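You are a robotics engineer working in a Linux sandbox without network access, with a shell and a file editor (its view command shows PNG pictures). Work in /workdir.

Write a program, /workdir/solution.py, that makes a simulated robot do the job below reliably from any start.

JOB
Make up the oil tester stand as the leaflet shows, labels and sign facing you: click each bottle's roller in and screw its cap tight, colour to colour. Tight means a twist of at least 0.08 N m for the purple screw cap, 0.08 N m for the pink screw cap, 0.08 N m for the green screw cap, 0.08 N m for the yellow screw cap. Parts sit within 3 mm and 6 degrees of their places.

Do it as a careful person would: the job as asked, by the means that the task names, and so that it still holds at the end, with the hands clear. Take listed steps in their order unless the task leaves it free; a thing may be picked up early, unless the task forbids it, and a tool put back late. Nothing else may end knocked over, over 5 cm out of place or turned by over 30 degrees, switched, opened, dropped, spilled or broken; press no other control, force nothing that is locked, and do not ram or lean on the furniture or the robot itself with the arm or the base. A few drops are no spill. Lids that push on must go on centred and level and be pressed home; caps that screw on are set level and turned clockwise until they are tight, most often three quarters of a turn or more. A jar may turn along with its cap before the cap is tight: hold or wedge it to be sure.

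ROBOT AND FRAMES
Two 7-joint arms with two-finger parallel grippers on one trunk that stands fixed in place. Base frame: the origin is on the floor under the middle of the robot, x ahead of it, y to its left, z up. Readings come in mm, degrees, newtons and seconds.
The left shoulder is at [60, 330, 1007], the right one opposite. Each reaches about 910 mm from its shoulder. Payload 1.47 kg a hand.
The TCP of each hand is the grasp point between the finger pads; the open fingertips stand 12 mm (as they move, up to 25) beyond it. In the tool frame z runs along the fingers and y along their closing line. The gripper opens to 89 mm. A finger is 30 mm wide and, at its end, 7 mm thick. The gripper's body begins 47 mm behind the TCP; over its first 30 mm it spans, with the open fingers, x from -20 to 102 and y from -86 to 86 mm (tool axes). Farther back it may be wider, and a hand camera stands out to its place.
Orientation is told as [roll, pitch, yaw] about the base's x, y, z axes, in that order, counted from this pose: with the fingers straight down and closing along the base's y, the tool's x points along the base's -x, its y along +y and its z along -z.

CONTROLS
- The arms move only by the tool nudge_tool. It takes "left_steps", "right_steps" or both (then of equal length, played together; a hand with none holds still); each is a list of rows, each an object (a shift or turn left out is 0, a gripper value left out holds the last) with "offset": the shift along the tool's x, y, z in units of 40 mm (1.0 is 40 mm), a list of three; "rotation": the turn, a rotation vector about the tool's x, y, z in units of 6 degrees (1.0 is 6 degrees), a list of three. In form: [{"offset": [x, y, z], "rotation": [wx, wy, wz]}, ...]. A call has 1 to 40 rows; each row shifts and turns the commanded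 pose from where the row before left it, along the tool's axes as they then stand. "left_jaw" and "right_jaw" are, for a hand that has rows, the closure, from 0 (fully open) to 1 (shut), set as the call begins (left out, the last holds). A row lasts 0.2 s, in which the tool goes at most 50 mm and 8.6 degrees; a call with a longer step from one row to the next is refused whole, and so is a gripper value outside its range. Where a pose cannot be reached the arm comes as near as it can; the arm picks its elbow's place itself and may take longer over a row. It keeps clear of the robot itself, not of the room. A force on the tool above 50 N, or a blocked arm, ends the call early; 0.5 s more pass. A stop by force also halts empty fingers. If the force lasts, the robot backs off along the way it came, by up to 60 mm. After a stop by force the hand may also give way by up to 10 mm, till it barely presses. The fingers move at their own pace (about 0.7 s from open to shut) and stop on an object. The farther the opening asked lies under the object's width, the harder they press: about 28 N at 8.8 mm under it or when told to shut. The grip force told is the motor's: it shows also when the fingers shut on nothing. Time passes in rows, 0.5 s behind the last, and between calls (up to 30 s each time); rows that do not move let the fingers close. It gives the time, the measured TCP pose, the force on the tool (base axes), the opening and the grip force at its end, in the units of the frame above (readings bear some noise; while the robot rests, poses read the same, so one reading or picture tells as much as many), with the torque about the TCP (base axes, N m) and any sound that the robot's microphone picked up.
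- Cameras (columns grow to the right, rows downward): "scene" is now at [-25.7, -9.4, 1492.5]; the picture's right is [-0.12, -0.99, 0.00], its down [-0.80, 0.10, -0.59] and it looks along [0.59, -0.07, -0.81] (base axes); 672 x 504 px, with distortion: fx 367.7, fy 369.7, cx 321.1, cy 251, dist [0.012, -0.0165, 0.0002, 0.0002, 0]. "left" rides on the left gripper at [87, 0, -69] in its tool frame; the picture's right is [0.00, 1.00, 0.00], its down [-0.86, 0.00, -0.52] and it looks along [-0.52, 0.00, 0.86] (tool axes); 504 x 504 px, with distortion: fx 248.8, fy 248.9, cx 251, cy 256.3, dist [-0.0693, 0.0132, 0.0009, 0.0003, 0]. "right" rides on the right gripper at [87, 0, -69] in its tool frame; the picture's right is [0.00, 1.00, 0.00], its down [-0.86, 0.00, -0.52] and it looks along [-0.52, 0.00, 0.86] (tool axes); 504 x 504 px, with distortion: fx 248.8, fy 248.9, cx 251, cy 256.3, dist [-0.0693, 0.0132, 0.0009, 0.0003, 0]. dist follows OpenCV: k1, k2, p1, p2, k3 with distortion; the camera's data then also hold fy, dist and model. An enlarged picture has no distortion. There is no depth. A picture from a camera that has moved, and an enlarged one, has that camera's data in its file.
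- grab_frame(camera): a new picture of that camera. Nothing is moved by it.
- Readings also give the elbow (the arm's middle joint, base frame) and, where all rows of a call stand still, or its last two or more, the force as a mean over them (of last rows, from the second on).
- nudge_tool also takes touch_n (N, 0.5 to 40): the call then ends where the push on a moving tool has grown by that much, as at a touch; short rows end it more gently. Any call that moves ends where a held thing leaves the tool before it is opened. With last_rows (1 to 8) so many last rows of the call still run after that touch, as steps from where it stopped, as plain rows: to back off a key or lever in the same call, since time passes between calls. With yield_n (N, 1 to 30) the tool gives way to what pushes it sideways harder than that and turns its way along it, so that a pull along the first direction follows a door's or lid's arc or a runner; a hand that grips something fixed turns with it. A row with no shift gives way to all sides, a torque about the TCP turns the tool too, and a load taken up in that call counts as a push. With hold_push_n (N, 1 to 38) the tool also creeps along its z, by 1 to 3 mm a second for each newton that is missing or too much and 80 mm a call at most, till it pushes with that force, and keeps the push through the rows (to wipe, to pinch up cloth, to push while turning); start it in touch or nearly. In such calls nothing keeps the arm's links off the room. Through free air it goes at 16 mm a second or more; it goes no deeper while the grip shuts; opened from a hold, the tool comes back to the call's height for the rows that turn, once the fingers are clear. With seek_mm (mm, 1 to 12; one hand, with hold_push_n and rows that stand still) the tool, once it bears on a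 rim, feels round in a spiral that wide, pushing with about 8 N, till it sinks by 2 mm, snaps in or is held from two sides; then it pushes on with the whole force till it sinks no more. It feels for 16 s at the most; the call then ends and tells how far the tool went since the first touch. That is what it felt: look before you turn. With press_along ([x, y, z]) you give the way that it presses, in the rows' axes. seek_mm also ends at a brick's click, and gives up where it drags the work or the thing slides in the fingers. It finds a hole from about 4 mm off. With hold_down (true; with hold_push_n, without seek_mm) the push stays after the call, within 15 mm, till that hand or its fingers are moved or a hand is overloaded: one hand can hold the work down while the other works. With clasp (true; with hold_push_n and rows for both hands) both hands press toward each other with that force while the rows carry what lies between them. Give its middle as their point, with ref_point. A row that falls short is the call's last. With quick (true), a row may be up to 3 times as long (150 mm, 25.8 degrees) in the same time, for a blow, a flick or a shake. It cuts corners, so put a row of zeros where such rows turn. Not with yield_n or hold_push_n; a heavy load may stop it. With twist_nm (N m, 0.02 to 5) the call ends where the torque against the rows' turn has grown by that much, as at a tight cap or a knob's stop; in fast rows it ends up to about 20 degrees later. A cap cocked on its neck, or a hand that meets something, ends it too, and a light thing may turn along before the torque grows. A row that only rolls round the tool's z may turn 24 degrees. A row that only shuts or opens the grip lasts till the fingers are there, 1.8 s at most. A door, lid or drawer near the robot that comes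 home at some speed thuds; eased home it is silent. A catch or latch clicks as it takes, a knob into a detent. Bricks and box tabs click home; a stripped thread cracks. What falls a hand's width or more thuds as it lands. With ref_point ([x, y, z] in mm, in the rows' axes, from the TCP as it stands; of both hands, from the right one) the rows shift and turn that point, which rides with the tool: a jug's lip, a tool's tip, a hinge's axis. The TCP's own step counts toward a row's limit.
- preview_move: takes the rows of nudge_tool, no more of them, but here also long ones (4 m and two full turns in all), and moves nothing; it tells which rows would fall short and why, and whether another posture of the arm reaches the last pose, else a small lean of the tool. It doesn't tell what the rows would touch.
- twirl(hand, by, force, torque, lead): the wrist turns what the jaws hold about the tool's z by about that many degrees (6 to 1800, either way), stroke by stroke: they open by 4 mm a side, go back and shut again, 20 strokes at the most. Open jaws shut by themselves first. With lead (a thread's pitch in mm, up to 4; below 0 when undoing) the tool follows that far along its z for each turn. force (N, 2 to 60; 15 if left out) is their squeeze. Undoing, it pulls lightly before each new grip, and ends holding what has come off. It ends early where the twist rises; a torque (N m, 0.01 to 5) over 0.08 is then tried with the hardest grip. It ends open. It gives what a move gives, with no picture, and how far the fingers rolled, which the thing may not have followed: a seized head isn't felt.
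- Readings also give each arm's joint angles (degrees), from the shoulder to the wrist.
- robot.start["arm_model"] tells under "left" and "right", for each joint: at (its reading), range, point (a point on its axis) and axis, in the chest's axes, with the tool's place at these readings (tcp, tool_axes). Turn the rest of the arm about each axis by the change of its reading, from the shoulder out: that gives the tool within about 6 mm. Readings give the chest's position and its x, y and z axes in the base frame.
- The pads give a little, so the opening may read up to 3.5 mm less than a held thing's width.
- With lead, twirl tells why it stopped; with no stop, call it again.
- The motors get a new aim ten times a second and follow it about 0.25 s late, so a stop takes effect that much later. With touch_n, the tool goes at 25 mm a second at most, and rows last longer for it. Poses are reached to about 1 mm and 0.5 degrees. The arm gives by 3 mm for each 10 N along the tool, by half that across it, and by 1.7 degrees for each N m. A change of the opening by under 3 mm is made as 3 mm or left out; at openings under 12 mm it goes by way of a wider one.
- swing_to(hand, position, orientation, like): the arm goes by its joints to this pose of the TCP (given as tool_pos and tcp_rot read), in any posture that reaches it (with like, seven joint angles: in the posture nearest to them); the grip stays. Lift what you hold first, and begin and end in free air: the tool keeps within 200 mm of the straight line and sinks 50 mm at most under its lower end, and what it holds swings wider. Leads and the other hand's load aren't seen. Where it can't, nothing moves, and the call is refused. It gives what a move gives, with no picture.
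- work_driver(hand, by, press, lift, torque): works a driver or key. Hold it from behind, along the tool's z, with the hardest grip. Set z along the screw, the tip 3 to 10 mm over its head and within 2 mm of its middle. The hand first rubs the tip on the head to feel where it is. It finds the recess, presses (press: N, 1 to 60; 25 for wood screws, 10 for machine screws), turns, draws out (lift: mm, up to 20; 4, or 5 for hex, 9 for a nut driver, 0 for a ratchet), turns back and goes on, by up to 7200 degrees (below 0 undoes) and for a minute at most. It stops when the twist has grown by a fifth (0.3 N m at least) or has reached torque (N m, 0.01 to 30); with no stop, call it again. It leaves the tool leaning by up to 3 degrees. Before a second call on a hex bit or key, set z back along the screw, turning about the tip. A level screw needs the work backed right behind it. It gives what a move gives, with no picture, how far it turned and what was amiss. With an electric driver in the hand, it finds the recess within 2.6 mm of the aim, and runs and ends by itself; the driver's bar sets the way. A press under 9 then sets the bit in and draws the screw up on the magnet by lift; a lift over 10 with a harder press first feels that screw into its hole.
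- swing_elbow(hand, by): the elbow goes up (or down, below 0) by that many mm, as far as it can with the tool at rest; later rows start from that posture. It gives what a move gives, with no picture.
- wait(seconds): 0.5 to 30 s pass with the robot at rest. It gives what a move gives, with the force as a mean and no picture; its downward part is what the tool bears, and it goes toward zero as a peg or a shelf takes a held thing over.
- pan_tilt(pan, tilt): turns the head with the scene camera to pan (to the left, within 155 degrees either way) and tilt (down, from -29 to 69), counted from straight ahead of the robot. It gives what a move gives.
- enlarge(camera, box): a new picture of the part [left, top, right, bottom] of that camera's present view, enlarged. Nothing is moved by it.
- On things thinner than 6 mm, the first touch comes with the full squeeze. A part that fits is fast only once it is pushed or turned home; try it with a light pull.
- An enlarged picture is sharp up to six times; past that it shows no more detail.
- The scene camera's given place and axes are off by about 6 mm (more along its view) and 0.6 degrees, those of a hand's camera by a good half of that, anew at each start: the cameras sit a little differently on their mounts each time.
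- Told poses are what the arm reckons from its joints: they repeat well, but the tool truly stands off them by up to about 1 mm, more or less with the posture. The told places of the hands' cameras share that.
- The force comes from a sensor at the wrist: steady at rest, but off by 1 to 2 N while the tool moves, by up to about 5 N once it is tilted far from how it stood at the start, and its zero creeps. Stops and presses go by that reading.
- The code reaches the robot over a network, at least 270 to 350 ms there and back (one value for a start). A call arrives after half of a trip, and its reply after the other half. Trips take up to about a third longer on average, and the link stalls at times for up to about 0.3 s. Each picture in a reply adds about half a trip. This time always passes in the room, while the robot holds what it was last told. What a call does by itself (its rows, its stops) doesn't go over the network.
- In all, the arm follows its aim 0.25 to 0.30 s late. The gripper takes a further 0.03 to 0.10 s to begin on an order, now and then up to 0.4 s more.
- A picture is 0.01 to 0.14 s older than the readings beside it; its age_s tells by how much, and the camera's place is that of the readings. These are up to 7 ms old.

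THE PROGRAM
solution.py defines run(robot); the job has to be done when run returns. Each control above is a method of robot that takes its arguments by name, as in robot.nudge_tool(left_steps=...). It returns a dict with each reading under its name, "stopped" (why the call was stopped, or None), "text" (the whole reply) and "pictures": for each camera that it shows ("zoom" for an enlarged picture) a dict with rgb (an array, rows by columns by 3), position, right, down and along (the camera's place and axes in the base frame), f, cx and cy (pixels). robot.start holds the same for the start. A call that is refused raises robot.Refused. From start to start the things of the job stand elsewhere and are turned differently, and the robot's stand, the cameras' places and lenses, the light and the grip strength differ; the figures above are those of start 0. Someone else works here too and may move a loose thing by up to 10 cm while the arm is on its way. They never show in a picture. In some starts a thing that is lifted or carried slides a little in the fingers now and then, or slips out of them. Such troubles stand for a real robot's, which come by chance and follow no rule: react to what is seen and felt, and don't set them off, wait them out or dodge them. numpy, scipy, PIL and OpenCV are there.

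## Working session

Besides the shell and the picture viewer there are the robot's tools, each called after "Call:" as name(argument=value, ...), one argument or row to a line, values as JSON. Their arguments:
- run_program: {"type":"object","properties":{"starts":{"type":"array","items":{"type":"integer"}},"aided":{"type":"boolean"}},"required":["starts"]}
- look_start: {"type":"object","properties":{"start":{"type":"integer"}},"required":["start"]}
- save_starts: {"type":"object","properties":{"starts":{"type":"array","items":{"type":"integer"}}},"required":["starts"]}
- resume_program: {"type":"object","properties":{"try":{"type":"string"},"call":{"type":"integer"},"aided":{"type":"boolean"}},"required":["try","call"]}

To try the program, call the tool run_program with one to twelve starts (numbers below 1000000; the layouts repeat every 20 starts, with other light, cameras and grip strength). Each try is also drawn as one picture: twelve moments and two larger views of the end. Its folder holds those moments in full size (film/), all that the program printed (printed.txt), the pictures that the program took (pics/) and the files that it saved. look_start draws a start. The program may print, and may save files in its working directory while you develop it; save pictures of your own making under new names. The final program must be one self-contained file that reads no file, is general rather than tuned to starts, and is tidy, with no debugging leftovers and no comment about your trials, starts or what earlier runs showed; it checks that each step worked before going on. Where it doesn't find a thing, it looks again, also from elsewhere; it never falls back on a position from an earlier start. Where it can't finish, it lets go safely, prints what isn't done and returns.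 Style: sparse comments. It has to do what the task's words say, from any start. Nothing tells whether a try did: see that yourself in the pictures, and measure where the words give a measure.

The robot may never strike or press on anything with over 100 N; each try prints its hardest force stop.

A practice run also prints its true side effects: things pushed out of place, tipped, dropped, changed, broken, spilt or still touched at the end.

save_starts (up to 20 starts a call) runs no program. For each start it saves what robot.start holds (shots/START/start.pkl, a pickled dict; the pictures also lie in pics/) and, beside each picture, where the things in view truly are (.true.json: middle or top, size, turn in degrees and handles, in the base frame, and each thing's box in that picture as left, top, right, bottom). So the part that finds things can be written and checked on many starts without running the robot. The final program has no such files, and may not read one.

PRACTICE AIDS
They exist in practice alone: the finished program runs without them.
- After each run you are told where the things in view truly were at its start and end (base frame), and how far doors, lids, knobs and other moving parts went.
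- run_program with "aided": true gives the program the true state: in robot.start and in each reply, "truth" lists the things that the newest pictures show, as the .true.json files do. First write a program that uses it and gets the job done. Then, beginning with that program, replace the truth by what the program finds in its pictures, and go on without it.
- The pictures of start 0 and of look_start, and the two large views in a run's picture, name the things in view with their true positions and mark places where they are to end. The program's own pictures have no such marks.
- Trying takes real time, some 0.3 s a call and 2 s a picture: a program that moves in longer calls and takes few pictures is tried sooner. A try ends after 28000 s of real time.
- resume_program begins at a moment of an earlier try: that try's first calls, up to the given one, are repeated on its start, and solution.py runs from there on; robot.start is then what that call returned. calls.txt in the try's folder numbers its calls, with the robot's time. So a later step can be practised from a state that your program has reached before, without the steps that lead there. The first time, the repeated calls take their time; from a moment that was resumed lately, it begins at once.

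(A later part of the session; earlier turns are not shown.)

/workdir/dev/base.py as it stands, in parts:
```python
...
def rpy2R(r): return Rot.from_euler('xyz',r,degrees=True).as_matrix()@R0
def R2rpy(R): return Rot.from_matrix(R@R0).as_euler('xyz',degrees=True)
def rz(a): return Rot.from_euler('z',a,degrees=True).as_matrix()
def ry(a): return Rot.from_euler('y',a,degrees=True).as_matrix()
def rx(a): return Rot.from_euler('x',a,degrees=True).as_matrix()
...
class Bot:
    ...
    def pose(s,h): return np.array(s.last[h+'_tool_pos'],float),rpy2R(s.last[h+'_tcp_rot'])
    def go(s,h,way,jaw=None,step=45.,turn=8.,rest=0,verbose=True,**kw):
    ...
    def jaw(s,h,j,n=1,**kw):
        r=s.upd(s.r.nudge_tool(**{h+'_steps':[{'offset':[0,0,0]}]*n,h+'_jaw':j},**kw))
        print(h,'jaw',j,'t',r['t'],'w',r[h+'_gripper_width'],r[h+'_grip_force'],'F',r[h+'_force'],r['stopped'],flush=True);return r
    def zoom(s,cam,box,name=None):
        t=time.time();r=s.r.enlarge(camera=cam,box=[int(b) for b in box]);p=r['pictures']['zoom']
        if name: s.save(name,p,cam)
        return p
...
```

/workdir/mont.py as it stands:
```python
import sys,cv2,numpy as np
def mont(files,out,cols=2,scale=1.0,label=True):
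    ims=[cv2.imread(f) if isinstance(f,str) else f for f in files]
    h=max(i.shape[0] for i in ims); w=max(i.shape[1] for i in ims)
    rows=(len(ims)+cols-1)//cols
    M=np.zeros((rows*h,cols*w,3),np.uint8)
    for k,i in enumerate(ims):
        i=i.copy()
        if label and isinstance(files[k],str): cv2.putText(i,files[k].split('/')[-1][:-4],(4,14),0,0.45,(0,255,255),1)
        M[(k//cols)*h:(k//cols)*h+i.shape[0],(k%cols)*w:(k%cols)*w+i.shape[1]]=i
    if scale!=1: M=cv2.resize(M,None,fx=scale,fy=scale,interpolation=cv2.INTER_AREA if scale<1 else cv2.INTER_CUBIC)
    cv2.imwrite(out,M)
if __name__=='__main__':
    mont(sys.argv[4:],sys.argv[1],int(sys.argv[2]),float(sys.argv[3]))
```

Call:
run_program(
  starts=[0],
  aided=true,
)

```text
start 0: the program ran to its end; ended at 27 s after 17 calls; force stops 0; side effects: none; picture: runs/004_start0/film.png
truly, at the start (base frame, mm): calm blend bottle middle [732.0, -200.0, 787.0], turned -76.0 degrees; love blend bottle middle [735.0, -275.0, 787.0], turned -112.0 degrees; luck blend bottle middle [732.0, 220.0, 787.0], turned -99.0 degrees; joy blend bottle middle [735.0, 295.0, 787.0], turned -63.0 degrees; oil sign middle [809.0, 255.0, 813.0], turned -90.0 degrees; scent strip holder middle [802.0, -235.0, 788.0], turned 0.0 degrees; purple roller middle [602.0, 225.0, 764.0], turned 0.0 degrees; purple screw cap middle [665.0, -270.0, 766.0], turned 0.0 degrees; pink roller middle [602.0, -260.0, 764.0], turned 0.0 degrees; pink screw cap middle [665.0, 220.0, 766.0], turned 0.0 degrees; green roller middle [602.0, -205.0, 764.0], turned 0.0 degrees; green screw cap middle [665.0, 290.0, 766.0], turned 0.0 degrees; yellow roller middle [602.0, 280.0, 764.0], turned 0.0 degrees; yellow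 screw cap middle [665.0, -200.0, 766.0], turned 0.0 degrees; door middle [0.0, -672.0, 999.0], turned to 0.0 degrees (shut 0.0, open 100.0)
truly, at the end (base frame, mm): calm blend bottle middle [732.0, -200.0, 787.0], turned -76.0 degrees; love blend bottle middle [735.0, -275.0, 787.0], turned -112.0 degrees; luck blend bottle middle [732.0, 220.0, 787.0], turned -99.0 degrees; joy blend bottle middle [735.0, 295.0, 787.0], turned -63.0 degrees; oil sign middle [809.0, 255.0, 813.0], turned -90.0 degrees; scent strip holder middle [802.0, -235.0, 788.0], turned 0.0 degrees; purple roller middle [602.0, 225.0, 764.0], turned 0.0 degrees; purple screw cap middle [665.0, -270.0, 766.0], turned 0.0 degrees; pink roller middle [602.0, -260.0, 764.0], turned 0.0 degrees; pink screw cap middle [665.0, 220.0, 766.0], turned 0.0 degrees; green roller middle [602.0, -205.0, 764.0], turned 0.0 degrees; green screw cap middle [665.0, 290.0, 766.0], turned 0.0 degrees; yellow roller middle [602.0, 280.0, 764.0], turned 0.0 degrees; yellow screw cap middle [665.0, -200.0, 766.0], turned 0.0 degrees; oil work board middle [702.0, 10.0, 753.0], turned -90.0 degrees; tester stand middle [737.0, 10.0, 764.0], turned -90.0 degrees
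truly, parts that move: door turns from 0 (shut) to 100 (open) degrees: 0 at the start, 0 to 0 on the way, 0 at the end
 -112.0, 'tilt': 0, 'foot_top_z': [749.0, 825.0]}, {'name': 'luck blend bottle', 'centre': [732.0, 220.0, 787.0], 'size': [26.0, 26.0, 76.0], 'yaw': -99.0, 'tilt': 0, 'foot_top_z': [749.0, 825.0]}, {'name': 'joy blend bottle', 'centre': [735.0, 295.0, 787.0], 'size': [26.0, 26.0, 76.0], 'yaw': -63.0, 'tilt': 0, 'foot_top_z': [749.0, 825.0]}, {'name': 'oil sign', 'centre': [809.0, 255.0, 813.0], 'size': [120.0, 2.0, 125.0], 'yaw': -90.0, 'tilt': 0, 'foot_top_z': [751.0, 876.0]}, {'name': 'scent strip holder', 'centre': [802.0, -235.0, 788.0], 'size': [30.0, 30.0, 79.0], 'yaw': 0.0, 'tilt': 0, 'foot_top_z': [749.0, 828.0]}, {'name': 'purple roller', 'centre': [602.0, 225.0, 764.0], 'size': [15.0, 15.0, 23.0], 'yaw': 0.0, 'tilt': 0, 'foot_top_z': [753.0, 776.0]}, {'name': 'purple screw cap', 'centre': [665.0, -270.0, 766.0], 'size': [23.0, 23.0, 34.0], 'yaw': 0.0, 'tilt': 0, 'foot_top_z': [749.0, 782.0]}, {'name': 'pink roller', 'centre': [602.0, -260.0, 764.0], 'size': [15.0, 15.0, 23.0], 'yaw': 0.0, 'tilt': 0, 'foot_top_z': [753.0, 776.0]}, {'name': 'pink screw cap', 'centre': [665.0, 220.0, 766.0], 'size': [23.0, 23.0, 34.0], 'yaw': 0.0, 'tilt': 0, 'foot_top_z': [749.0, 782.0]}, {'name': 'green roller', 'centre': [602.0, -205.0, 764.0], 'size': [15.0, 15.0, 23.0], 'yaw': 0.0, 'tilt': 0, 'foot_top_z': [753.0, 776.0]}, {'name': 'green screw cap', 'centre': [665.0, 290.0, 766.0], 'size': [23.0, 23.0, 34.0], 'yaw': 0.0, 'tilt': 0, 'foot_top_z': [749.0, 782.0]}, {'name': 'yellow roller', 'centre': [602.0, 280.0, 764.0], 'size': [15.0, 15.0, 23.0], 'yaw': 0.0, 'tilt': 0, 'foot_top_z': [753.0, 776.0]}, {'name': 'yellow screw cap', 'centre': [665.0, -200.0, 766.0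], 'size': [23.0, 23.0, 34.0], 'yaw': 0.0, 'tilt': 0, 'foot_top_z': [749.0, 782.0]}, {'name': 'oil work board', 'centre': [702.0, 10.0, 753.0], 'size': [660.0, 270.0, 27.0], 'yaw': -90.0, 'tilt': 0, 'foot_top_z': [740.0, 767.0]}, {'name': 'tester stand', 'centre': [737.0, 10.0, 764.0], 'size': [300.0, 110.0, 30.0], 'yaw': -90.0, 'tilt': 0, 'foot_top_z': [749.0, 779.0]}], 'pictures': {}}
left t 21.1 to [ 500.  200. 1000.] err [ 0.7 -0.4 -0.7] rot err [  0.16   0.04 113.  ] F [0.0, 0.1, -0.1] T [-0.01, -0.01, 0.0] w 88.9 0.0 q [147.7, -101.1, -42.6, 106.9, -87.7, 138.5, -175.3] stop None pics [] real 0.9
right t 26.9 to [ 500. -200. 1000.] err [0.3 0.5 0.1] rot err [-0.1 -0.1  0.1] F [-0.1, 0.2, -0.4] T [-0.03, -0.01, -0.01] w 88.9 0.1 q [-43.1, -6.1, 57.5, 115.0, 5.4, 68.3, 13.2] stop None pics [] real 1.5
```

```bash
cd /workdir; d=$(ls -d runs/* | tail -1); cut -c1-900 $d/printed.txt; ls $d/pics | head -50
```

```text
left t 1.8 to [ 500.  200. 1000.] err [-0.6 -0.2  0. ] rot err [ 0.1  0.1 -0.1] F [-0.3, -0.3, -0.2] T [0.03, -0.04, 0.0] w 88.9 0.1 q [81.2, -7.1, -62.0, 115.0, -6.8, 68.6, -158.2] stop None pics [] real 0.5
t: 1.8
left_tool_pos: [499.4, 199.8, 1000.0]
left_tcp_rot: [0.1, 0.1, -0.1]
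left_force: [-0.3, -0.3, -0.2]
left_torque: [0.03, -0.04, 0.0]
left_gripper_width: 88.9
left_grip_force: 0.1
left_joint angles: [81.2, -7.1, -62.0, 115.0, -6.8, 68.6, -158.2]
left_elbow: [104.2, 348.1, 1301.0]
right_tool_pos: [401.5, -539.4, 1106.9]
right_tcp_rot: [0.0, -0.1, 0.0]
right_force: [-0.2, 0.0, -0.2]
right_torque: [0.01, -0.04, 0.0]
right_gripper_width: 88.9
right_grip_force: 0.1
right_joint angles: [-62.0, -16.6, 25.4, 109.2, 7.1, 85.8, 141.9]
right_elbow: [61.9, -286.0, 1301.1]
left joints allow a turn about the tool's z of: [60.0, -330.0]
chest position: [-0.0, -0.0, 1006.7]
chest axes: [[1.0, -0.0001, 0.0], [0.0001, 1.0, 0.0001], [0.0, -0.0001, 1.0]]
head pan, tilt: [-7.0, 53.7]
dict_keys(['stopped', 'text', 't', 'left_tool_pos', 'left_tcp_rot', 'left_force', 'left_torque', 'left_gripper_width', 'left_grip_force', 'left_joint angles', 'left_elbow', 'right_tool_pos', 'right_tcp_rot', 'right_force', 'right_torque', 'right_gripper_width', 'right_grip_force', 'right_joint angles', 'right_elbow', "left joints allow a turn about the tool's z of", 'chest position', 'chest axes', 'head pan, tilt', 'truth', 'pictures'])
right t 4.5 to [ 500. -200. 1000.] err [-0.3 -0.2  0.3] rot err [-0.1  0.1  0. ] F [0.3, -0.5, 0.1] T [0.05, 0.03, -0.01] w 88.9 0.0 q [-73.1, -26.3, 77.8, 113.7, 26.7, 74.1, 175.5] stop None pics [] real 0.8
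grab 0.5616068840026855 dict_keys(['stopped', 'text', 'taken', 'truth', 'pictures']) taken
zoom 0.4539809226989746
wait 0.5225677490234375 dict_keys(['stopped', 'text', 't', 'left_tool_pos', 'left_tcp_rot', 'left_force', 'left_mean force', 'left_torque', 'left_gripper_width', 'left_grip_force', 'left_joint angles', 'left_elbow', 'right_tool_pos', 'right_tcp_rot', 'right_force', 'right_mean force', 'right_torque', 'right_gripper_width', 'right_grip_force', 'right_joint angles', 'right_elbow', 'chest position', 'chest axes', 'head pan, tilt', 'truth', 'pictures']) t: 7.0
left_tool_pos: [499.4, 200.3, 1000.2]
left_tcp_rot: [0.0, 0.0, 0.0]
left_force: [-0.3, 0.1, -0.1]
left_mean force: [-0.23, 0.01, -0.19]
left_torque: [-0.01, -0.05, 0.0]
left_gripper_width: 88.9
left_grip_force: 0.1
left_joint angles: [81.1, -7.3, -61.9, 115.1, -7.0, 68.5, -158.0]
left_elbow: [104.0, 350.0, 1301.0]
right_tool_pos: [499.3, -199.7, 1000.1]
right_tcp_rot: [0.1, -0.1, 0.1]
right_force: [-0.1, 0.0, -0.2]
right_mean force: [-0.15, 0.05, -0.16]
right_torque: [0.01, -0.02, 0.0]
right_gripper_width: 88.9
right_grip_force: 0.0
right_joint angles: [-72.7, -26.4, 77.4, 114.0, 26.9, 73.9, 175.2]
right_elbow: [72.8, -200.0, 1274.9]
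chest position: [-0.0, 0.1, 1006.7]
chest axes: [[1.0, 0.0, 0.0], [0.0, 1.0, 0.0], [0.0, 0.0, 1.0]]
head pan, tilt: [-7.0, 53.7]
left jaw 0.3 t 8.4 w 61.9 0.1 F [-0.1, 0.0, -0.2] None
left jaw 0.5 t 9.7 w 43.9 0.0 F [-0.2, 0.0, -0.1] None
left jaw 0.7 t 11.1 w 26.8 0.1 F [-0.1, 0.0, -0.3] None
left jaw 0.8 t 12.4 w 17.9 0.1 F [-0.2, 0.1, -0.2] None
left jaw 0.9 t 13.8 w 8.1 0.0 F [-0.1, 0.1, -0.2] None
left jaw 1.0 t 15.1 w 0.0 22.6 F [-0.2, 0.0, -0.1] None
left jaw 0.0 t 16.8 w 88.9 0.1 F [-0.3, 0.0, -0.2] None
{'stopped': None, 'text': 'left hand would fall short: row 1 (row 1: the arm is stretched; short by 17.0 mm and 0.0 degrees; no clear posture reaches the last pose from here; it does with the tool turned by [-11.0, -11.0, 0.0] degrees about the base axes)', 'left hand would fall short': 'row 1 (row 1: the arm is stretched; short by 17.0 mm and 0.0 degrees; no clear posture reaches the last pose from here; it does with the tool turned by [-11.0, -11.0, 0.0] degrees about the base axes)', 'truth': [{'name': 'calm blend bottle', 'centre': [732.0, -200.0, 787.0], 'size': [26.0, 26.0, 76.0], 'yaw': -76.0, 'tilt': 0, 'foot_top_z': [749.0, 825.0]}, {'name': 'love blend bottle', 'centre': [735.0, -275.0, 787.0], 'size': [26.0, 26.0, 76.0], 'yaw': -112.0, 'tilt': 0, 'foot_top_z': [749.0, 825.0]}, {'name': 'luck blend bottle', 'centre': [732.0, 220.0, 787.0], 'size': [26.0, 26.0, 76.0], 'yaw': -99
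{'stopped': None, 'text': 'every row is in reach', 'every row is in reach': '', 'truth': [{'name': 'calm blend bottle', 'centre': [732.0, -200.0, 787.0], 'size': [26.0, 26.0, 76.0], 'yaw': -76.0, 'tilt': 0, 'foot_top_z': [749.0, 825.0]}, {'name': 'love blend bottle', 'centre': [735.0, -275.0, 787.0], 'size': [26.0, 26.0, 76.0], 'yaw': -112.0, 'tilt': 0, 'foot_top_z': [749.0, 825.0]}, {'name': 'luck blend bottle', 'centre': [732.0, 220.0, 787.0], 'size': [26.0, 26.0, 76.0], 'yaw': -99.0, 'tilt': 0, 'foot_top_z': [749.0, 825.0]}, {'name': 'joy blend bottle', 'centre': [735.0, 295.0, 787.0], 'size': [26.0, 26.0, 76.0], 'yaw': -63.0, 'tilt': 0, 'foot_top_z': [749.0, 825.0]}, {'name': 'oil sign', 'centre': [809.0, 255.0, 813.0], 'size': [120.0, 2.0, 125.0], 'yaw': -90.0, 'tilt': 0, 'foot_top_z': [751.0, 876.0]}, {'name': 'scent strip holder', 'centre': [802.0, -235.0, 788.0], 'size': [30.0, 3
{'stopped': None, 'text': 'right hand would fall short: row 1 (row 1: joint 7 at its end (1 is at the shoulder); short by 52.0 mm and 0.0 degrees; another posture of the arm reaches the last pose)', 'right hand would fall short': 'row 1 (row 1: joint 7 at its end (1 is at the shoulder); short by 52.0 mm and 0.0 degrees; another posture of the arm reaches the last pose)', 'truth': [{'name': 'calm blend bottle', 'centre': [732.0, -200.0, 787.0], 'size': [26.0, 26.0, 76.0], 'yaw': -76.0, 'tilt': 0, 'foot_top_z': [749.0, 825.0]}, {'name': 'love blend bottle', 'centre': [735.0, -275.0, 787.0], 'size': [26.0, 26.0, 76.0], 'yaw': -112.0, 'tilt': 0, 'foot_top_z': [749.0, 825.0]}, {'name': 'luck blend bottle', 'centre': [732.0, 220.0, 787.0], 'size': [26.0, 26.0, 76.0], 'yaw': -99.0, 'tilt': 0, 'foot_top_z': [749.0, 825.0]}, {'name': 'joy blend bottle', 'centre': [735.0, 295.0, 787.0], 'size': [2
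left t 21.1 to [ 500.  200. 1000.] err [ 0.7 -0.4 -0.7] rot err [  0.16   0.04 113.  ] F [0.0, 0.1, -0.1] T [-0.01, -0.01, 0.0] w 88.9 0.0 q [147.7, -101.1, -42.6, 106.9, -87.7, 138.5, -175.3] stop None pics [] real 0.9
right t 26.9 to [ 500. -200. 1000.] err [0.3 0.5 0.1] rot err [-0.1 -0.1  0.1] F [-0.1, 0.2, -0.4] T [-0.03, -0.01, -0.01] w 88.9 0.1 q [-43.1, -6.1, 57.5, 115.0, 5.4, 68.3, 13.2] stop None pics [] real 1.5
000_left.json
000_left.png
000_right.json
000_right.png
000_scene.json
000_scene.png
003_left.json
003_left.png
004_zoom.json
004_zoom.png
```

```bash
cd /workdir; cat > dev/e2.py <<'EOF'
def look_R(cam_pos,target,up):
    # tool rotation so that the hand camera looks from cam_pos at target
    a=np.array(target,float)-cam_pos;a/=np.linalg.norm(a)
    r=np.cross(a,up);r/=np.linalg.norm(r);d=np.cross(a,r)
    C=np.c_[r,d,a];M=np.c_[[0,1,0],[-.8556,0,-.5177],[-.5177,0,.8556]]
    R=C@M.T;U,_,V=np.linalg.svd(R);R=U@V
    return np.array(cam_pos)-R@[87,0,-69.7],R
def run(robot):
    b=Bot(robot)
    b.go('left',[([500,200,1000],rpy2R([0,0,90])),([550,60,930],rpy2R([0,0,180]))])
    b.go('right',[([500,-300,1000],rpy2R([0,0,90])),([500,-300,1000],rpy2R([0,0,180]))])
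    p,R=look_R([550,-190,930],[550,60,930],[0,0,1]);print(p,R2rpy(R))
    b.go('right',[(p,R)])
    for yaw in (180,90):
        b.go('left',[([550,60,930],rpy2R([0,0,yaw]))])
        for j in (0,0.5,0.7,0.83,1.0):
            b.jaw('left',j,3)
            b.zoom('right',[171,176,331,336],f'side_{yaw}_{j}')
            if yaw==180: b.zoom('left',[0,0,504,504],f'own_{j}');b.zoom('left',[126,220,376,470],f'ownz_{j}')
EOF
cat dev/base.py dev/e2.py > solution.py
```

```text
(no output)
```

Call:
run_program(
  starts=[0],
)

```text
start 0: the program ran to its end; ended at 51 s after 35 calls; force stops 0; side effects: none; picture: runs/005_start0/film.png
truly, at the start (base frame, mm): calm blend bottle middle [732.0, -200.0, 787.0], turned -76.0 degrees; love blend bottle middle [735.0, -275.0, 787.0], turned -112.0 degrees; luck blend bottle middle [732.0, 220.0, 787.0], turned -99.0 degrees; joy blend bottle middle [735.0, 295.0, 787.0], turned -63.0 degrees; oil sign middle [809.0, 255.0, 813.0], turned -90.0 degrees; scent strip holder middle [802.0, -235.0, 788.0], turned 0.0 degrees; purple roller middle [602.0, 225.0, 764.0], turned 0.0 degrees; purple screw cap middle [665.0, -270.0, 766.0], turned 0.0 degrees; pink roller middle [602.0, -260.0, 764.0], turned 0.0 degrees; pink screw cap middle [665.0, 220.0, 766.0], turned 0.0 degrees; green roller middle [602.0, -205.0, 764.0], turned 0.0 degrees; green screw cap middle [665.0, 290.0, 766.0], turned 0.0 degrees; yellow roller middle [602.0, 280.0, 764.0], turned 0.0 degrees; yellow screw cap middle [665.0, -200.0, 766.0], turned 0.0 degrees; door middle [0.0, -672.0, 999.0], turned to 0.0 degrees (shut 0.0, open 100.0)
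truly, at the end (base frame, mm): calm blend bottle middle [732.0, -200.0, 787.0], turned -76.0 degrees; love blend bottle middle [735.0, -275.0, 787.0], turned -112.0 degrees; luck blend bottle middle [732.0, 220.0, 787.0], turned -99.0 degrees; joy blend bottle middle [735.0, 295.0, 787.0], turned -63.0 degrees; oil sign middle [809.0, 255.0, 813.0], turned -90.0 degrees; scent strip holder middle [802.0, -235.0, 788.0], turned 0.0 degrees; purple roller middle [602.0, 225.0, 764.0], turned 0.0 degrees; purple screw cap middle [665.0, -270.0, 766.0], turned 0.0 degrees; pink roller middle [602.0, -260.0, 764.0], turned 0.0 degrees; pink screw cap middle [665.0, 220.0, 766.0], turned 0.0 degrees; green roller middle [602.0, -205.0, 764.0], turned 0.0 degrees; green screw cap middle [665.0, 290.0, 766.0], turned 0.0 degrees; yellow roller middle [602.0, 280.0, 764.0], turned 0.0 degrees; yellow screw cap middle [665.0, -200.0, 766.0], turned 0.0 degrees; oil work board middle [702.0, 10.0, 753.0], turned -90.0 degrees; tester stand middle [737.0, 10.0, 764.0], turned -90.0 degrees
truly, parts that move: door turns from 0 (shut) to 100 (open) degrees: 0 at the start, 0 to 0 on the way, 0 at the end
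left t 5.6 to [550.  60. 930.] err [ 0.3 -0.6  0.1] rot err [0.3 0.1 0.3] F [0.0, 0.3, 0.1] T [-0.06, 0.0, -0.01] w 88.9 0.0 q [63.3, 24.0, -40.7, 98.0, 16.8, 64.5, 18.0] stop None pics [] real 1.5
right t 11.3 to [ 500. -300. 1000.] err [0.  0.1 0.4] rot err [-0.2 -0.   0.4] F [-0.2, 0.1, -0.3] T [-0.02, -0.04, 0.0] w 88.9 0.0 q [-27.5, -7.6, 29.9, 118.6, 3.9, 68.1, 0.3] stop None pics [] real 1.6
[550.   -85.33 891.65] [-180.     58.82   90.  ]
right t 16.0 to [550.   -85.33 891.65] err [-0.1  -7.77  7.15] rot err [-2.72  2.34 -2.16] F [-0.3, 0.2, -0.7] T [0.12, 0.05, -0.1] w 88.9 0.0 q [-15.1, 54.2, 15.2, 108.3, 93.0, 106.0, -157.6] stop stopped in row 18 (right hand): the arm was blocked; the commanded pose is now the measured one pics [] real 1.4
left t 17.1 to [550.  60. 930.] err [ 0.8 -0.3  0.1] rot err [0.2 0.  0.1] F [-0.2, 0.2, 0.1] T [-0.03, -0.03, -0.01] w 88.9 0.1 q [63.2, 24.0, -40.6, 98.0, 16.8, 64.5, 17.8] stop None pics [] real 0.3
left jaw 0 t 18.8 w 88.9 0.1 F [-0.3, 0.2, -0.1] None
left jaw 0.5 t 22.5 w 43.9 0.0 F [-0.3, 0.2, 0.2] None
left jaw 0.7 t 26.0 w 26.0 0.1 F [-0.4, 0.3, 0.1] None
left jaw 0.83 t 29.6 w 15.1 0.1 F [-0.4, 0.1, 0.2] None
left jaw 1.0 t 33.1 w 0.0 21.5 F [-0.3, 0.2, 0.2] None
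left t 38.3 to [550.  60. 930.] err [-0.1  0.2 -0.4] rot err [-0.2 -0.1 -0.3] F [0.4, -0.1, -0.2] T [-0.01, 0.05, -0.01] w 0.0 21.0 q [51.5, 20.5, -26.2, 99.0, 10.2, 62.7, -68.3] stop None pics [] real 1.0
left jaw 0 t 40.4 w 88.9 0.0 F [0.3, 0.0, -0.2] None
left jaw 0.5 t 43.0 w 43.9 0.1 F [0.2, 0.0, -0.2] None
left jaw 0.7 t 45.3 w 26.0 0.0 F [0.0, 0.0, -0.2] None
left jaw 0.83 t 47.7 w 15.1 0.1 F [0.0, -0.1, -0.1] None
left jaw 1.0 t 50.0 w 0.0 20.9 F [0.2, 0.0, -0.1] None
```

```bash
cd /workdir; d=$(ls -d runs/* | tail -1); cut -c1-300 $d/printed.txt; ls $d $d/pics | head -90 | tr '\n' ' '
```

```text
left t 5.6 to [550.  60. 930.] err [ 0.3 -0.6  0.1] rot err [0.3 0.1 0.3] F [0.0, 0.3, 0.1] T [-0.06, 0.0, -0.01] w 88.9 0.0 q [63.3, 24.0, -40.7, 98.0, 16.8, 64.5, 18.0] stop None pics [] real 1.5
right t 11.3 to [ 500. -300. 1000.] err [0.  0.1 0.4] rot err [-0.2 -0.   0.4] F [-0.2, 0.1, -0.3] T [-0.02, -0.04, 0.0] w 88.9 0.0 q [-27.5, -7.6, 29.9, 118.6, 3.9, 68.1, 0.3] stop None pics [] real 1.6
[550.   -85.33 891.65] [-180.     58.82   90.  ]
right t 16.0 to [550.   -85.33 891.65] err [-0.1  -7.77  7.15] rot err [-2.72  2.34 -2.16] F [-0.3, 0.2, -0.7] T [0.12, 0.05, -0.1] w 88.9 0.0 q [-15.1, 54.2, 15.2, 108.3, 93.0, 106.0, -157.6] stop stopped in row 18 (right hand): the arm was blocked; the commanded pose is now the measured one pics [
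left t 17.1 to [550.  60. 930.] err [ 0.8 -0.3  0.1] rot err [0.2 0.  0.1] F [-0.2, 0.2, 0.1] T [-0.03, -0.03, -0.01] w 88.9 0.1 q [63.2, 24.0, -40.6, 98.0, 16.8, 64.5, 17.8] stop None pics [] real 0.3
left jaw 0 t 18.8 w 88.9 0.1 F [-0.3, 0.2, -0.1] None
left jaw 0.5 t 22.5 w 43.9 0.0 F [-0.3, 0.2, 0.2] None
left jaw 0.7 t 26.0 w 26.0 0.1 F [-0.4, 0.3, 0.1] None
left jaw 0.83 t 29.6 w 15.1 0.1 F [-0.4, 0.1, 0.2] None
left jaw 1.0 t 33.1 w 0.0 21.5 F [-0.3, 0.2, 0.2] None
left t 38.3 to [550.  60. 930.] err [-0.1  0.2 -0.4] rot err [-0.2 -0.1 -0.3] F [0.4, -0.1, -0.2] T [-0.01, 0.05, -0.01] w 0.0 21.0 q [51.5, 20.5, -26.2, 99.0, 10.2, 62.7, -68.3] stop None pics [] real 1.0
left jaw 0 t 40.4 w 88.9 0.0 F [0.3, 0.0, -0.2] None
left jaw 0.5 t 43.0 w 43.9 0.1 F [0.2, 0.0, -0.2] None
left jaw 0.7 t 45.3 w 26.0 0.0 F [0.0, 0.0, -0.2] None
left jaw 0.83 t 47.7 w 15.1 0.1 F [0.0, -0.1, -0.1] None
left jaw 1.0 t 50.0 w 0.0 20.9 F [0.2, 0.0, -0.1] None
runs/005_start0: calls.txt film film.png own_0.5.pkl own_0.7.pkl own_0.83.pkl own_0.pkl own_1.0.pkl ownz_0.5.pkl ownz_0.7.pkl ownz_0.83.pkl ownz_0.pkl ownz_1.0.pkl pics printed.txt side_180_0.5.pkl side_180_0.7.pkl side_180_0.83.pkl side_180_0.pkl side_180_1.0.pkl side_90_0.5.pkl side_90_0.7.pkl side_90_0.83.pkl side_90_0.pkl side_90_1.0.pkl solution.py  runs/005_start0/pics: 000_left.json 000_left.png 000_right.json 000_right.png 000_scene.json 000_scene.png 009_zoom.json 009_zoom.png 010_zoom.json 010_zoom.png 011_zoom.json 011_zoom.png 014_zoom.json 014_zoom.png 015_zoom.json 015_zoom.png 016_zoom.json 016_zoom.png 018_zoom.json 018_zoom.png 019_zoom.json 019_zoom.png 020_zoom.json 020_zoom.png 023_zoom.json 023_zoom.png 024_zoom.json 024_zoom.png 025_zoom.json 025_zoom.png 028_zoom.json 028_zoom.png 029_zoom.json 029_zoom.png 030_zoom.json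 030_zoom.png 034_zoom.json 034_zoom.png 036_zoom.json 036_zoom.png 039_zoom.json 039_zoom.png 041_zoom.json 041_zoom.png 044_zoom.json 044_zoom.png 
```

```bash
cd /workdir; d=runs/005_start0/pics; python3 mont.py pics/a.png 4 0.9 $d/{009,014,023,028,034,036,041,044}_zoom.png; python3 mont.py pics/b.png 4 0.9 $d/{010,015,024,029,011,016,025,030}_zoom.png
```

```text
(no output)
```

View /workdir/pics/a.png

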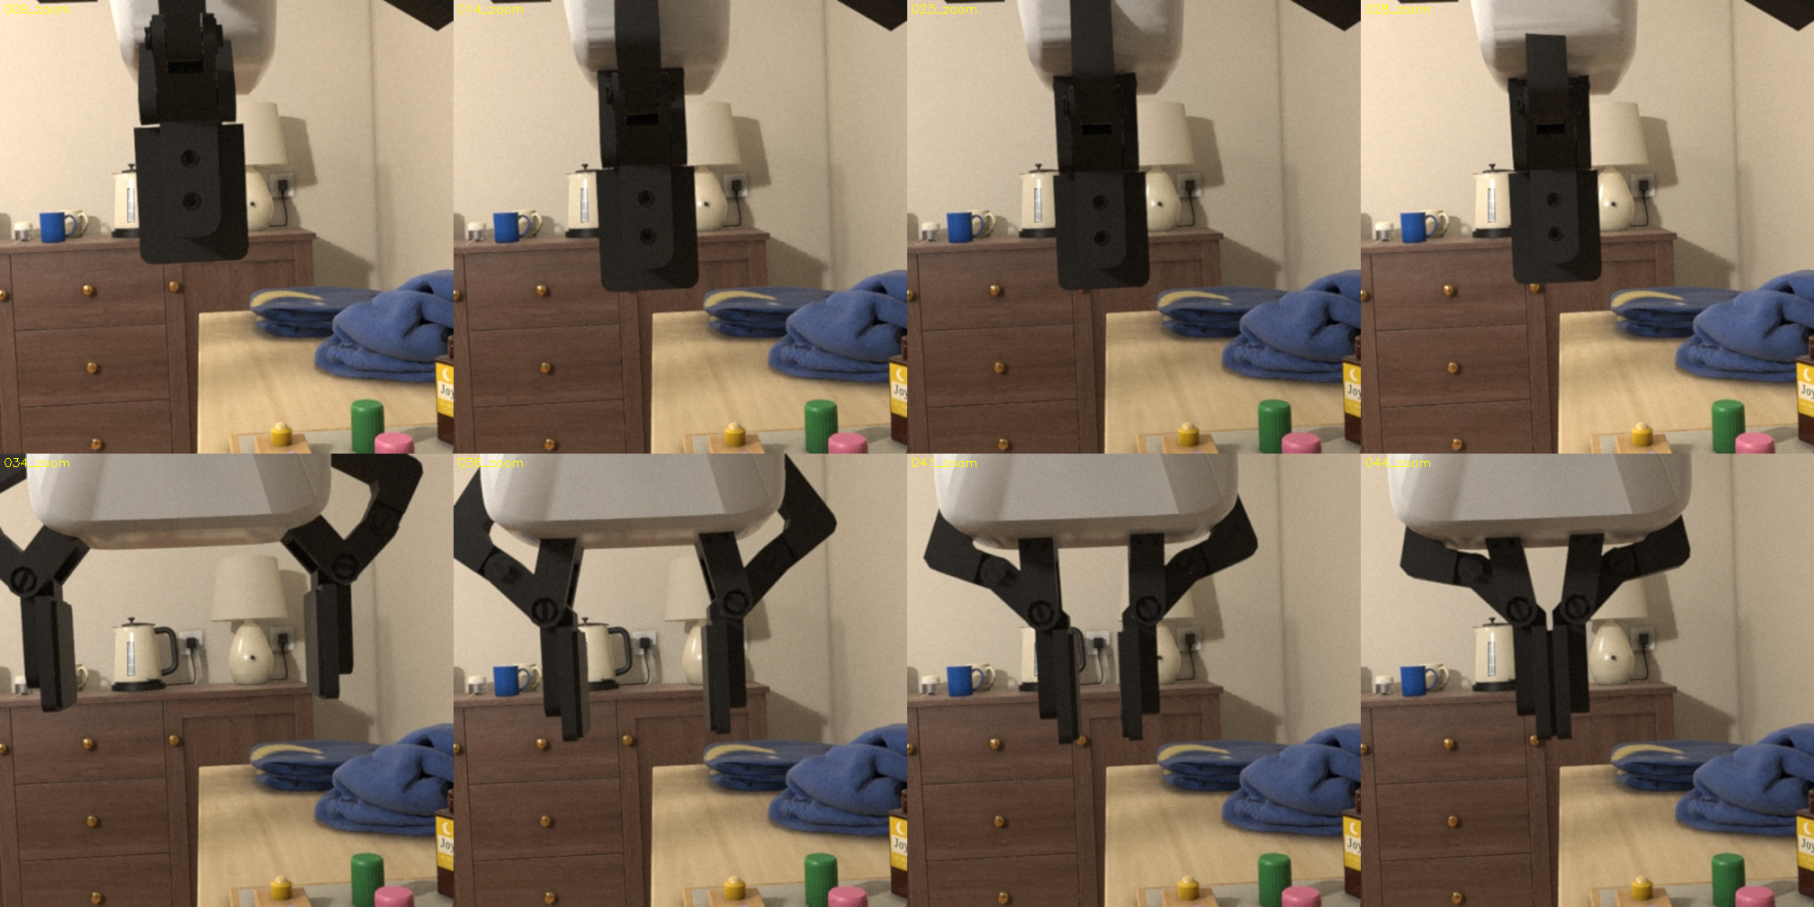

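View /workdir/pics/b.png

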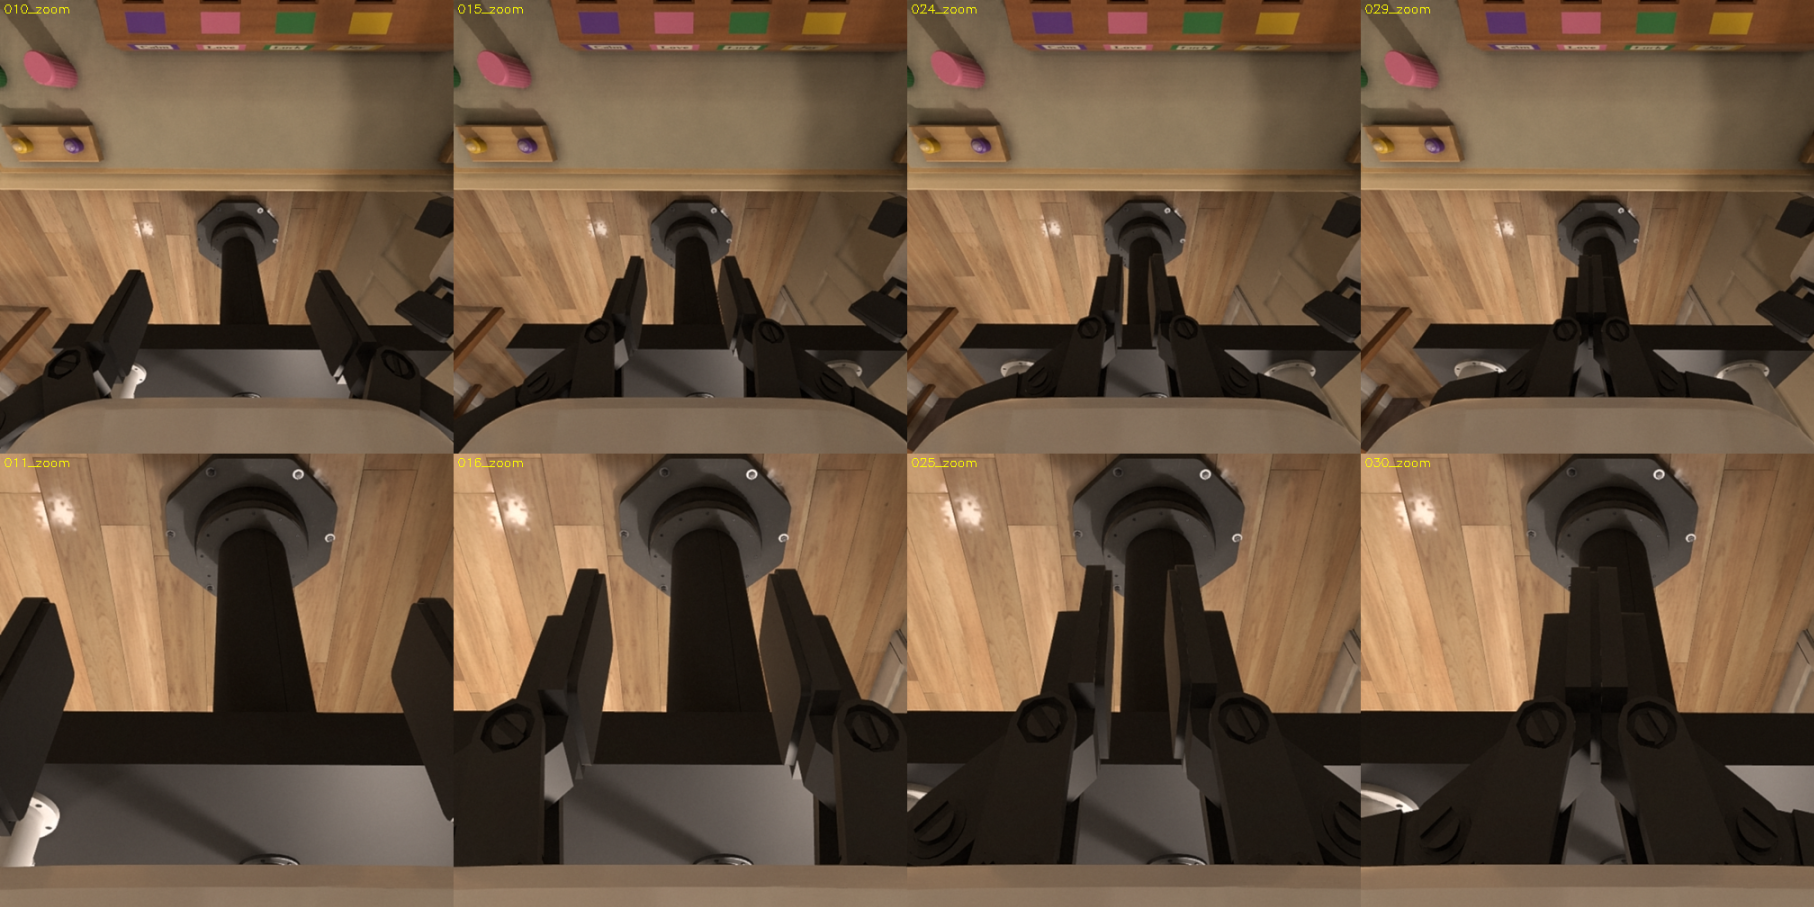

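```bash
cd /workdir; cat >> dev/base.py <<'EOF'
def lean(yaw=0,tilt=0,side=0): return rz(yaw)@rx(side)@ry(-tilt)@rpy2R([0,0,180])
def project(p,X):
    d=np.asarray(X,float)-p['position'];x=d@p['right']/(d@p['along']);y=d@p['down']/(d@p['along'])
    if 'dist' in p:
        k1,k2,p1,p2,k3=p['dist'];r=x*x+y*y;g=1+k1*r+k2*r*r+k3*r**3
        x,y=x*g+2*p1*x*y+p2*(r+2*x*x),y*g+p1*(r+2*y*y)+2*p2*x*y
    return np.stack([p['cx']+p['f']*x,p['cy']+p.get('fy',p['f'])*y],-1)
def handcam(b,h):
    p,R=b.pose(h);c=dict(b.r.start['pictures'][h]);c['position']=p+R@[87,0,-69.7];c['right']=R@[0,1,0];c['down']=R@[-.8556,0,-.5177];c['along']=R@[-.5177,0,.8556];return c
def zoom_at(b,h,X,half_mm,name):
    c=handcam(b,h);u,v=project(c,X);s=half_mm*c['f']/((np.array(X)-c['position'])@c['along']);s=min(max(s,42),250)
    u=np.clip(u,s,504-s);v=np.clip(v,s,504-s)
    return b.zoom(h,[u-s,v-s,u+s,v+s],name)
EOF
cat > dev/e3.py <<'EOF'
def run(robot):
    b=Bot(robot)
    b.go('left',[([500,300,1000],rpy2R([0,0,90])),([500,300,1000],lean(0,0)),([600,300,950],lean(0,31))])
    b.go('right',[([500,-300,1000],rpy2R([0,0,90])),([500,-300,1000],lean(0,0)),([600,-300,950],lean(0,31))])
    b.go('left',[([720,100,860],lean(0,31))],rest=2)
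    b.zoom('left',[0,0,504,504],'st_l');zoom_at(b,'left',[719,125,779],30,'sock');zoom_at(b,'left',[778,90,779],30,'slot')
    b.go('left',[([738,60,830],lean(0,31))],rest=2)
    b.zoom('left',[0,0,504,504],'st_l2');zoom_at(b,'left',[778,70,779],20,'slot2');zoom_at(b,'left',[719,67,779],25,'sock2')
    b.go('left',[([690,100,900],lean(0,31)),([690,220,880],lean(0,31))],rest=2)
    b.zoom('left',[0,0,504,504],'bot_l');zoom_at(b,'left',[732,220,825],25,'neck')
    b.go('left',[([690,220,940],lean(0,31)),([768,255,940],lean(0,31))],rest=2)
    b.zoom('left',[0,0,504,504],'sign_l');zoom_at(b,'left',[809,195,767],30,'signholder')
    b.go('left',[([562,240,900],lean(0,31)),([562,240,830],lean(0,31))],rest=2)
    b.zoom('left',[0,0,504,504],'rack');zoom_at(b,'left',[602,225,770],20,'roller')
    b.go('left',[([540,240,830],lean(0,60)),([520,240,800],lean(0,90))],rest=2)
    b.zoom('left',[0,0,504,504],'side_l');zoom_at(b,'left',[602,225,770],20,'roller_s');zoom_at(b,'left',[665,220,766],30,'cap_s');zoom_at(b,'left',[732,220,787],50,'bot_s')
    b.go('left',[([500,300,950],lean(0,31))])
    b.go('right',[([690,-100,900],lean(0,31)),([690,-100,840],lean(0,31))],rest=2)
    b.zoom('right',[0,0,504,504],'st_r');zoom_at(b,'right',[731,-107,779],25,'hole')
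    b.go('right',[([690,-100,900],lean(0,31)),([760,-235,900],lean(0,31))],rest=2)
    b.zoom('right',[0,0,504,504],'hold_r');zoom_at(b,'right',[802,-235,800],30,'holder')
    b.go('right',[([600,-235,900],lean(0,31)),([520,-235,820],lean(0,90))],rest=2)
    b.zoom('right',[0,0,504,504],'side_r');zoom_at(b,'right',[802,-235,790],50,'holder_s')
EOF
cat dev/base.py dev/e3.py > solution.py
```

```text
(no output)
```

Call:
run_program(
  starts=[3],
)

```text
start 3: the program ran to its end; ended at 41 s after 34 calls; force stops 0; side effects: none; picture: runs/006_start3/film.png
truly, at the start (base frame, mm): calm blend bottle middle [732.0, -200.0, 787.0], turned -76.0 degrees; love blend bottle middle [735.0, -275.0, 787.0], turned -112.0 degrees; luck blend bottle middle [732.0, 220.0, 787.0], turned -99.0 degrees; joy blend bottle middle [735.0, 295.0, 787.0], turned -63.0 degrees; oil sign middle [809.0, 255.0, 813.0], turned -90.0 degrees; scent strip holder middle [802.0, -235.0, 788.0], turned 0.0 degrees; purple roller middle [602.0, 225.0, 764.0], turned 0.0 degrees; purple screw cap middle [665.0, -270.0, 766.0], turned 0.0 degrees; pink roller middle [602.0, -260.0, 764.0], turned 0.0 degrees; pink screw cap middle [665.0, 220.0, 766.0], turned 0.0 degrees; green roller middle [602.0, -205.0, 764.0], turned 0.0 degrees; green screw cap middle [665.0, 290.0, 766.0], turned 0.0 degrees; yellow roller middle [602.0, 280.0, 764.0], turned 0.0 degrees; yellow screw cap middle [665.0, -200.0, 766.0], turned 0.0 degrees; oil work board middle [702.0, 10.0, 753.0], turned -90.0 degrees; tester stand middle [737.0, 10.0, 764.0], turned -90.0 degrees
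truly, at the end (base frame, mm): calm blend bottle middle [732.0, -200.0, 787.0], turned -76.0 degrees; love blend bottle middle [735.0, -275.0, 787.0], turned -112.0 degrees; luck blend bottle middle [732.0, 220.0, 787.0], turned -99.0 degrees; joy blend bottle middle [735.0, 295.0, 787.0], turned -63.0 degrees; oil sign middle [809.0, 255.0, 813.0], turned -90.0 degrees; scent strip holder middle [802.0, -235.0, 788.0], turned 0.0 degrees; purple roller middle [602.0, 225.0, 764.0], turned 0.0 degrees; purple screw cap middle [665.0, -270.0, 766.0], turned 0.0 degrees; pink roller middle [602.0, -260.0, 764.0], turned 0.0 degrees; pink screw cap middle [665.0, 220.0, 766.0], turned 0.0 degrees; green roller middle [602.0, -205.0, 764.0], turned 0.0 degrees; green screw cap middle [665.0, 290.0, 766.0], turned 0.0 degrees; yellow roller middle [602.0, 280.0, 764.0], turned 0.0 degrees; yellow screw cap middle [665.0, -200.0, 766.0], turned 0.0 degrees; oil work board middle [702.0, 10.0, 753.0], turned -90.0 degrees; moon t-shirt middle [785.0, 531.0, 775.0], its own corners (two of the hem, then the upper outer ends) [[810.0, 471.0, 741.0], [763.0, 522.0, 741.0], [797.0, 635.0, 742.0], [825.0, 555.0, 741.0]], the middle of its top edge [806.0, 547.0, 817.0], 17% lying open
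6  0.5] rot err [ 0.17  0.2  -0.1 ] F [1.2, -0.3, -0.5] T [0.05, 0.13, 0.02] w 88.8 0.0 q [10.2, -1.3, -7.0, 134.3, -6.4, 16.3, 8.6] stop None pics [] real 1.7
right t 9.2 to [ 600. -300.  950.] err [-115.    51.5   65.4] rot err [  30.8    20.24 -111.64] F [0.1, 0.2, 0.1] T [-0.03, 0.01, 0.0] w 88.8 0.1 q [149.3, -106.6, -31.8, 109.3, -89.2, 149.5, -175.2] stop None pics [] real 1.1
left t 11.7 to [720. 100. 860.] err [ 0.7 -0.9  0.8] rot err [-0.  0. -0.] F [1.5, -0.1, -0.6] T [0.03, 0.15, 0.0] w 88.8 0.2 q [26.6, 35.4, -7.5, 97.4, -20.3, 19.5, 39.1] stop None pics [] real 0.6
left t 14.7 to [738.  60. 830.] err [ 0.3  0.2 -0.1] rot err [ 0.  -0.1  0.1] F [1.1, -0.4, -0.8] T [0.06, 0.08, 0.02] w 88.8 0.1 q [29.3, 44.1, -8.1, 87.9, -20.0, 20.9, 41.9] stop None pics [] real 0.4
left t 18.6 to [690. 220. 880.] err [-1.1  0.5 -0.5] rot err [ 0.  -0.1  0.1] F [1.3, -0.1, -0.5] T [0.02, 0.13, 0.0] w 88.8 0.1 q [14.2, 22.9, -4.9, 115.0, -16.3, 12.0, 25.3] stop None pics [] real 0.7
left t 21.6 to [768. 255. 940.] err [ 0.7 -0.4 -0.4] rot err [-0.17  0.1  -0.  ] F [1.3, -0.4, -0.6] T [0.05, 0.13, 0.02] w 88.8 0.0 q [6.1, 30.0, 0.4, 92.9, -7.6, 26.5, 12.4] stop None pics [] real 0.5
left t 25.2 to [562. 240. 830.] err [0.6 0.6 0.4] rot err [-0.17  0.1  -0.  ] F [1.1, -0.5, -0.6] T [0.07, 0.09, 0.03] w 88.8 0.1 q [23.3, 12.3, -20.4, 138.9, -57.5, -2.5, 62.6] stop None pics [] real 0.6
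left t 29.7 to [520. 240. 800.] err [ 0.1 -0.3  0.2] rot err [ 0.33 -0.23 -0.2 ] F [4.3, -1.0, -2.7] T [0.03, -0.38, 0.13] w 88.8 0.0 q [83.9, 94.2, -42.0, 144.5, 51.3, -73.1, 66.8] stop None pics [] real 0.8
left t 34.9 to [500. 300. 950.] err [ 0.3 -1.  -0.3] rot err [-0.09 -0.1   0.15] F [1.3, -0.4, -0.3] T [0.06, 0.16, 0.02] w 88.8 0.0 q [86.7, 34.9, -107.4, 128.9, -116.3, -46.1, 124.8] stop None pics [] real 0.7
right t 35.9 to [ 690. -100.  840.] err [-205.3 -151.3  176.6] rot err [  30.77   19.88 -111.82] F [0.0, -0.1, 0.0] T [0.01, 0.0, -0.01] w 88.8 0.1 q [148.9, -106.2, -32.0, 109.2, -89.0, 149.5, -175.2] stop None pics [] real 0.3
right t 37.9 to [ 760. -235.  900.] err [-275.3  -16.4  116.6] rot err [  30.77   19.88 -111.82] F [0.0, 0.0, 0.0] T [0.0, 0.01, -0.01] w 88.8 0.1 q [148.9, -106.2, -32.0, 109.2, -89.0, 149.5, -175.2] stop None pics [] real 0.3
right t 39.9 to [ 520. -235.  820.] err [-35.3 -16.4 196.6] rot err [ 87.11  55.71 -87.46] F [0.0, -0.1, 0.1] T [0.01, 0.02, 0.0] w 88.8 0.0 q [148.9, -106.2, -32.0, 109.2, -89.0, 149.5, -175.2] stop None pics [] real 0.3
```

```bash
cd /workdir; cat > show.py <<'EOF'
import sys,pickle,cv2,glob,os
from mont import mont
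d=sys.argv[1]
if d=='-': d=sorted(glob.glob('runs/*'))[-1]
ims=[]
for n in sys.argv[5:]:
    for f in sorted(glob.glob(f'{d}/{n}.pkl')):
        i=pickle.load(open(f,'rb'))['rgb'][:,:,::-1].copy();cv2.putText(i,os.path.basename(f)[:-4],(4,14),0,0.5,(0,255,255),1);ims.append(i)
mont(ims,sys.argv[2],int(sys.argv[3]),float(sys.argv[4]))
EOF
python3 show.py - pics/a.png 4 1 st_l sock slot st_l2 slot2 sock2 bot_l neck sign_l signholder rack roller; python3 show.py - pics/b.png 4 1 side_l roller_s cap_s bot_s st_r hole hold_r holder side_r holder_s
```

```text
(no output)
```

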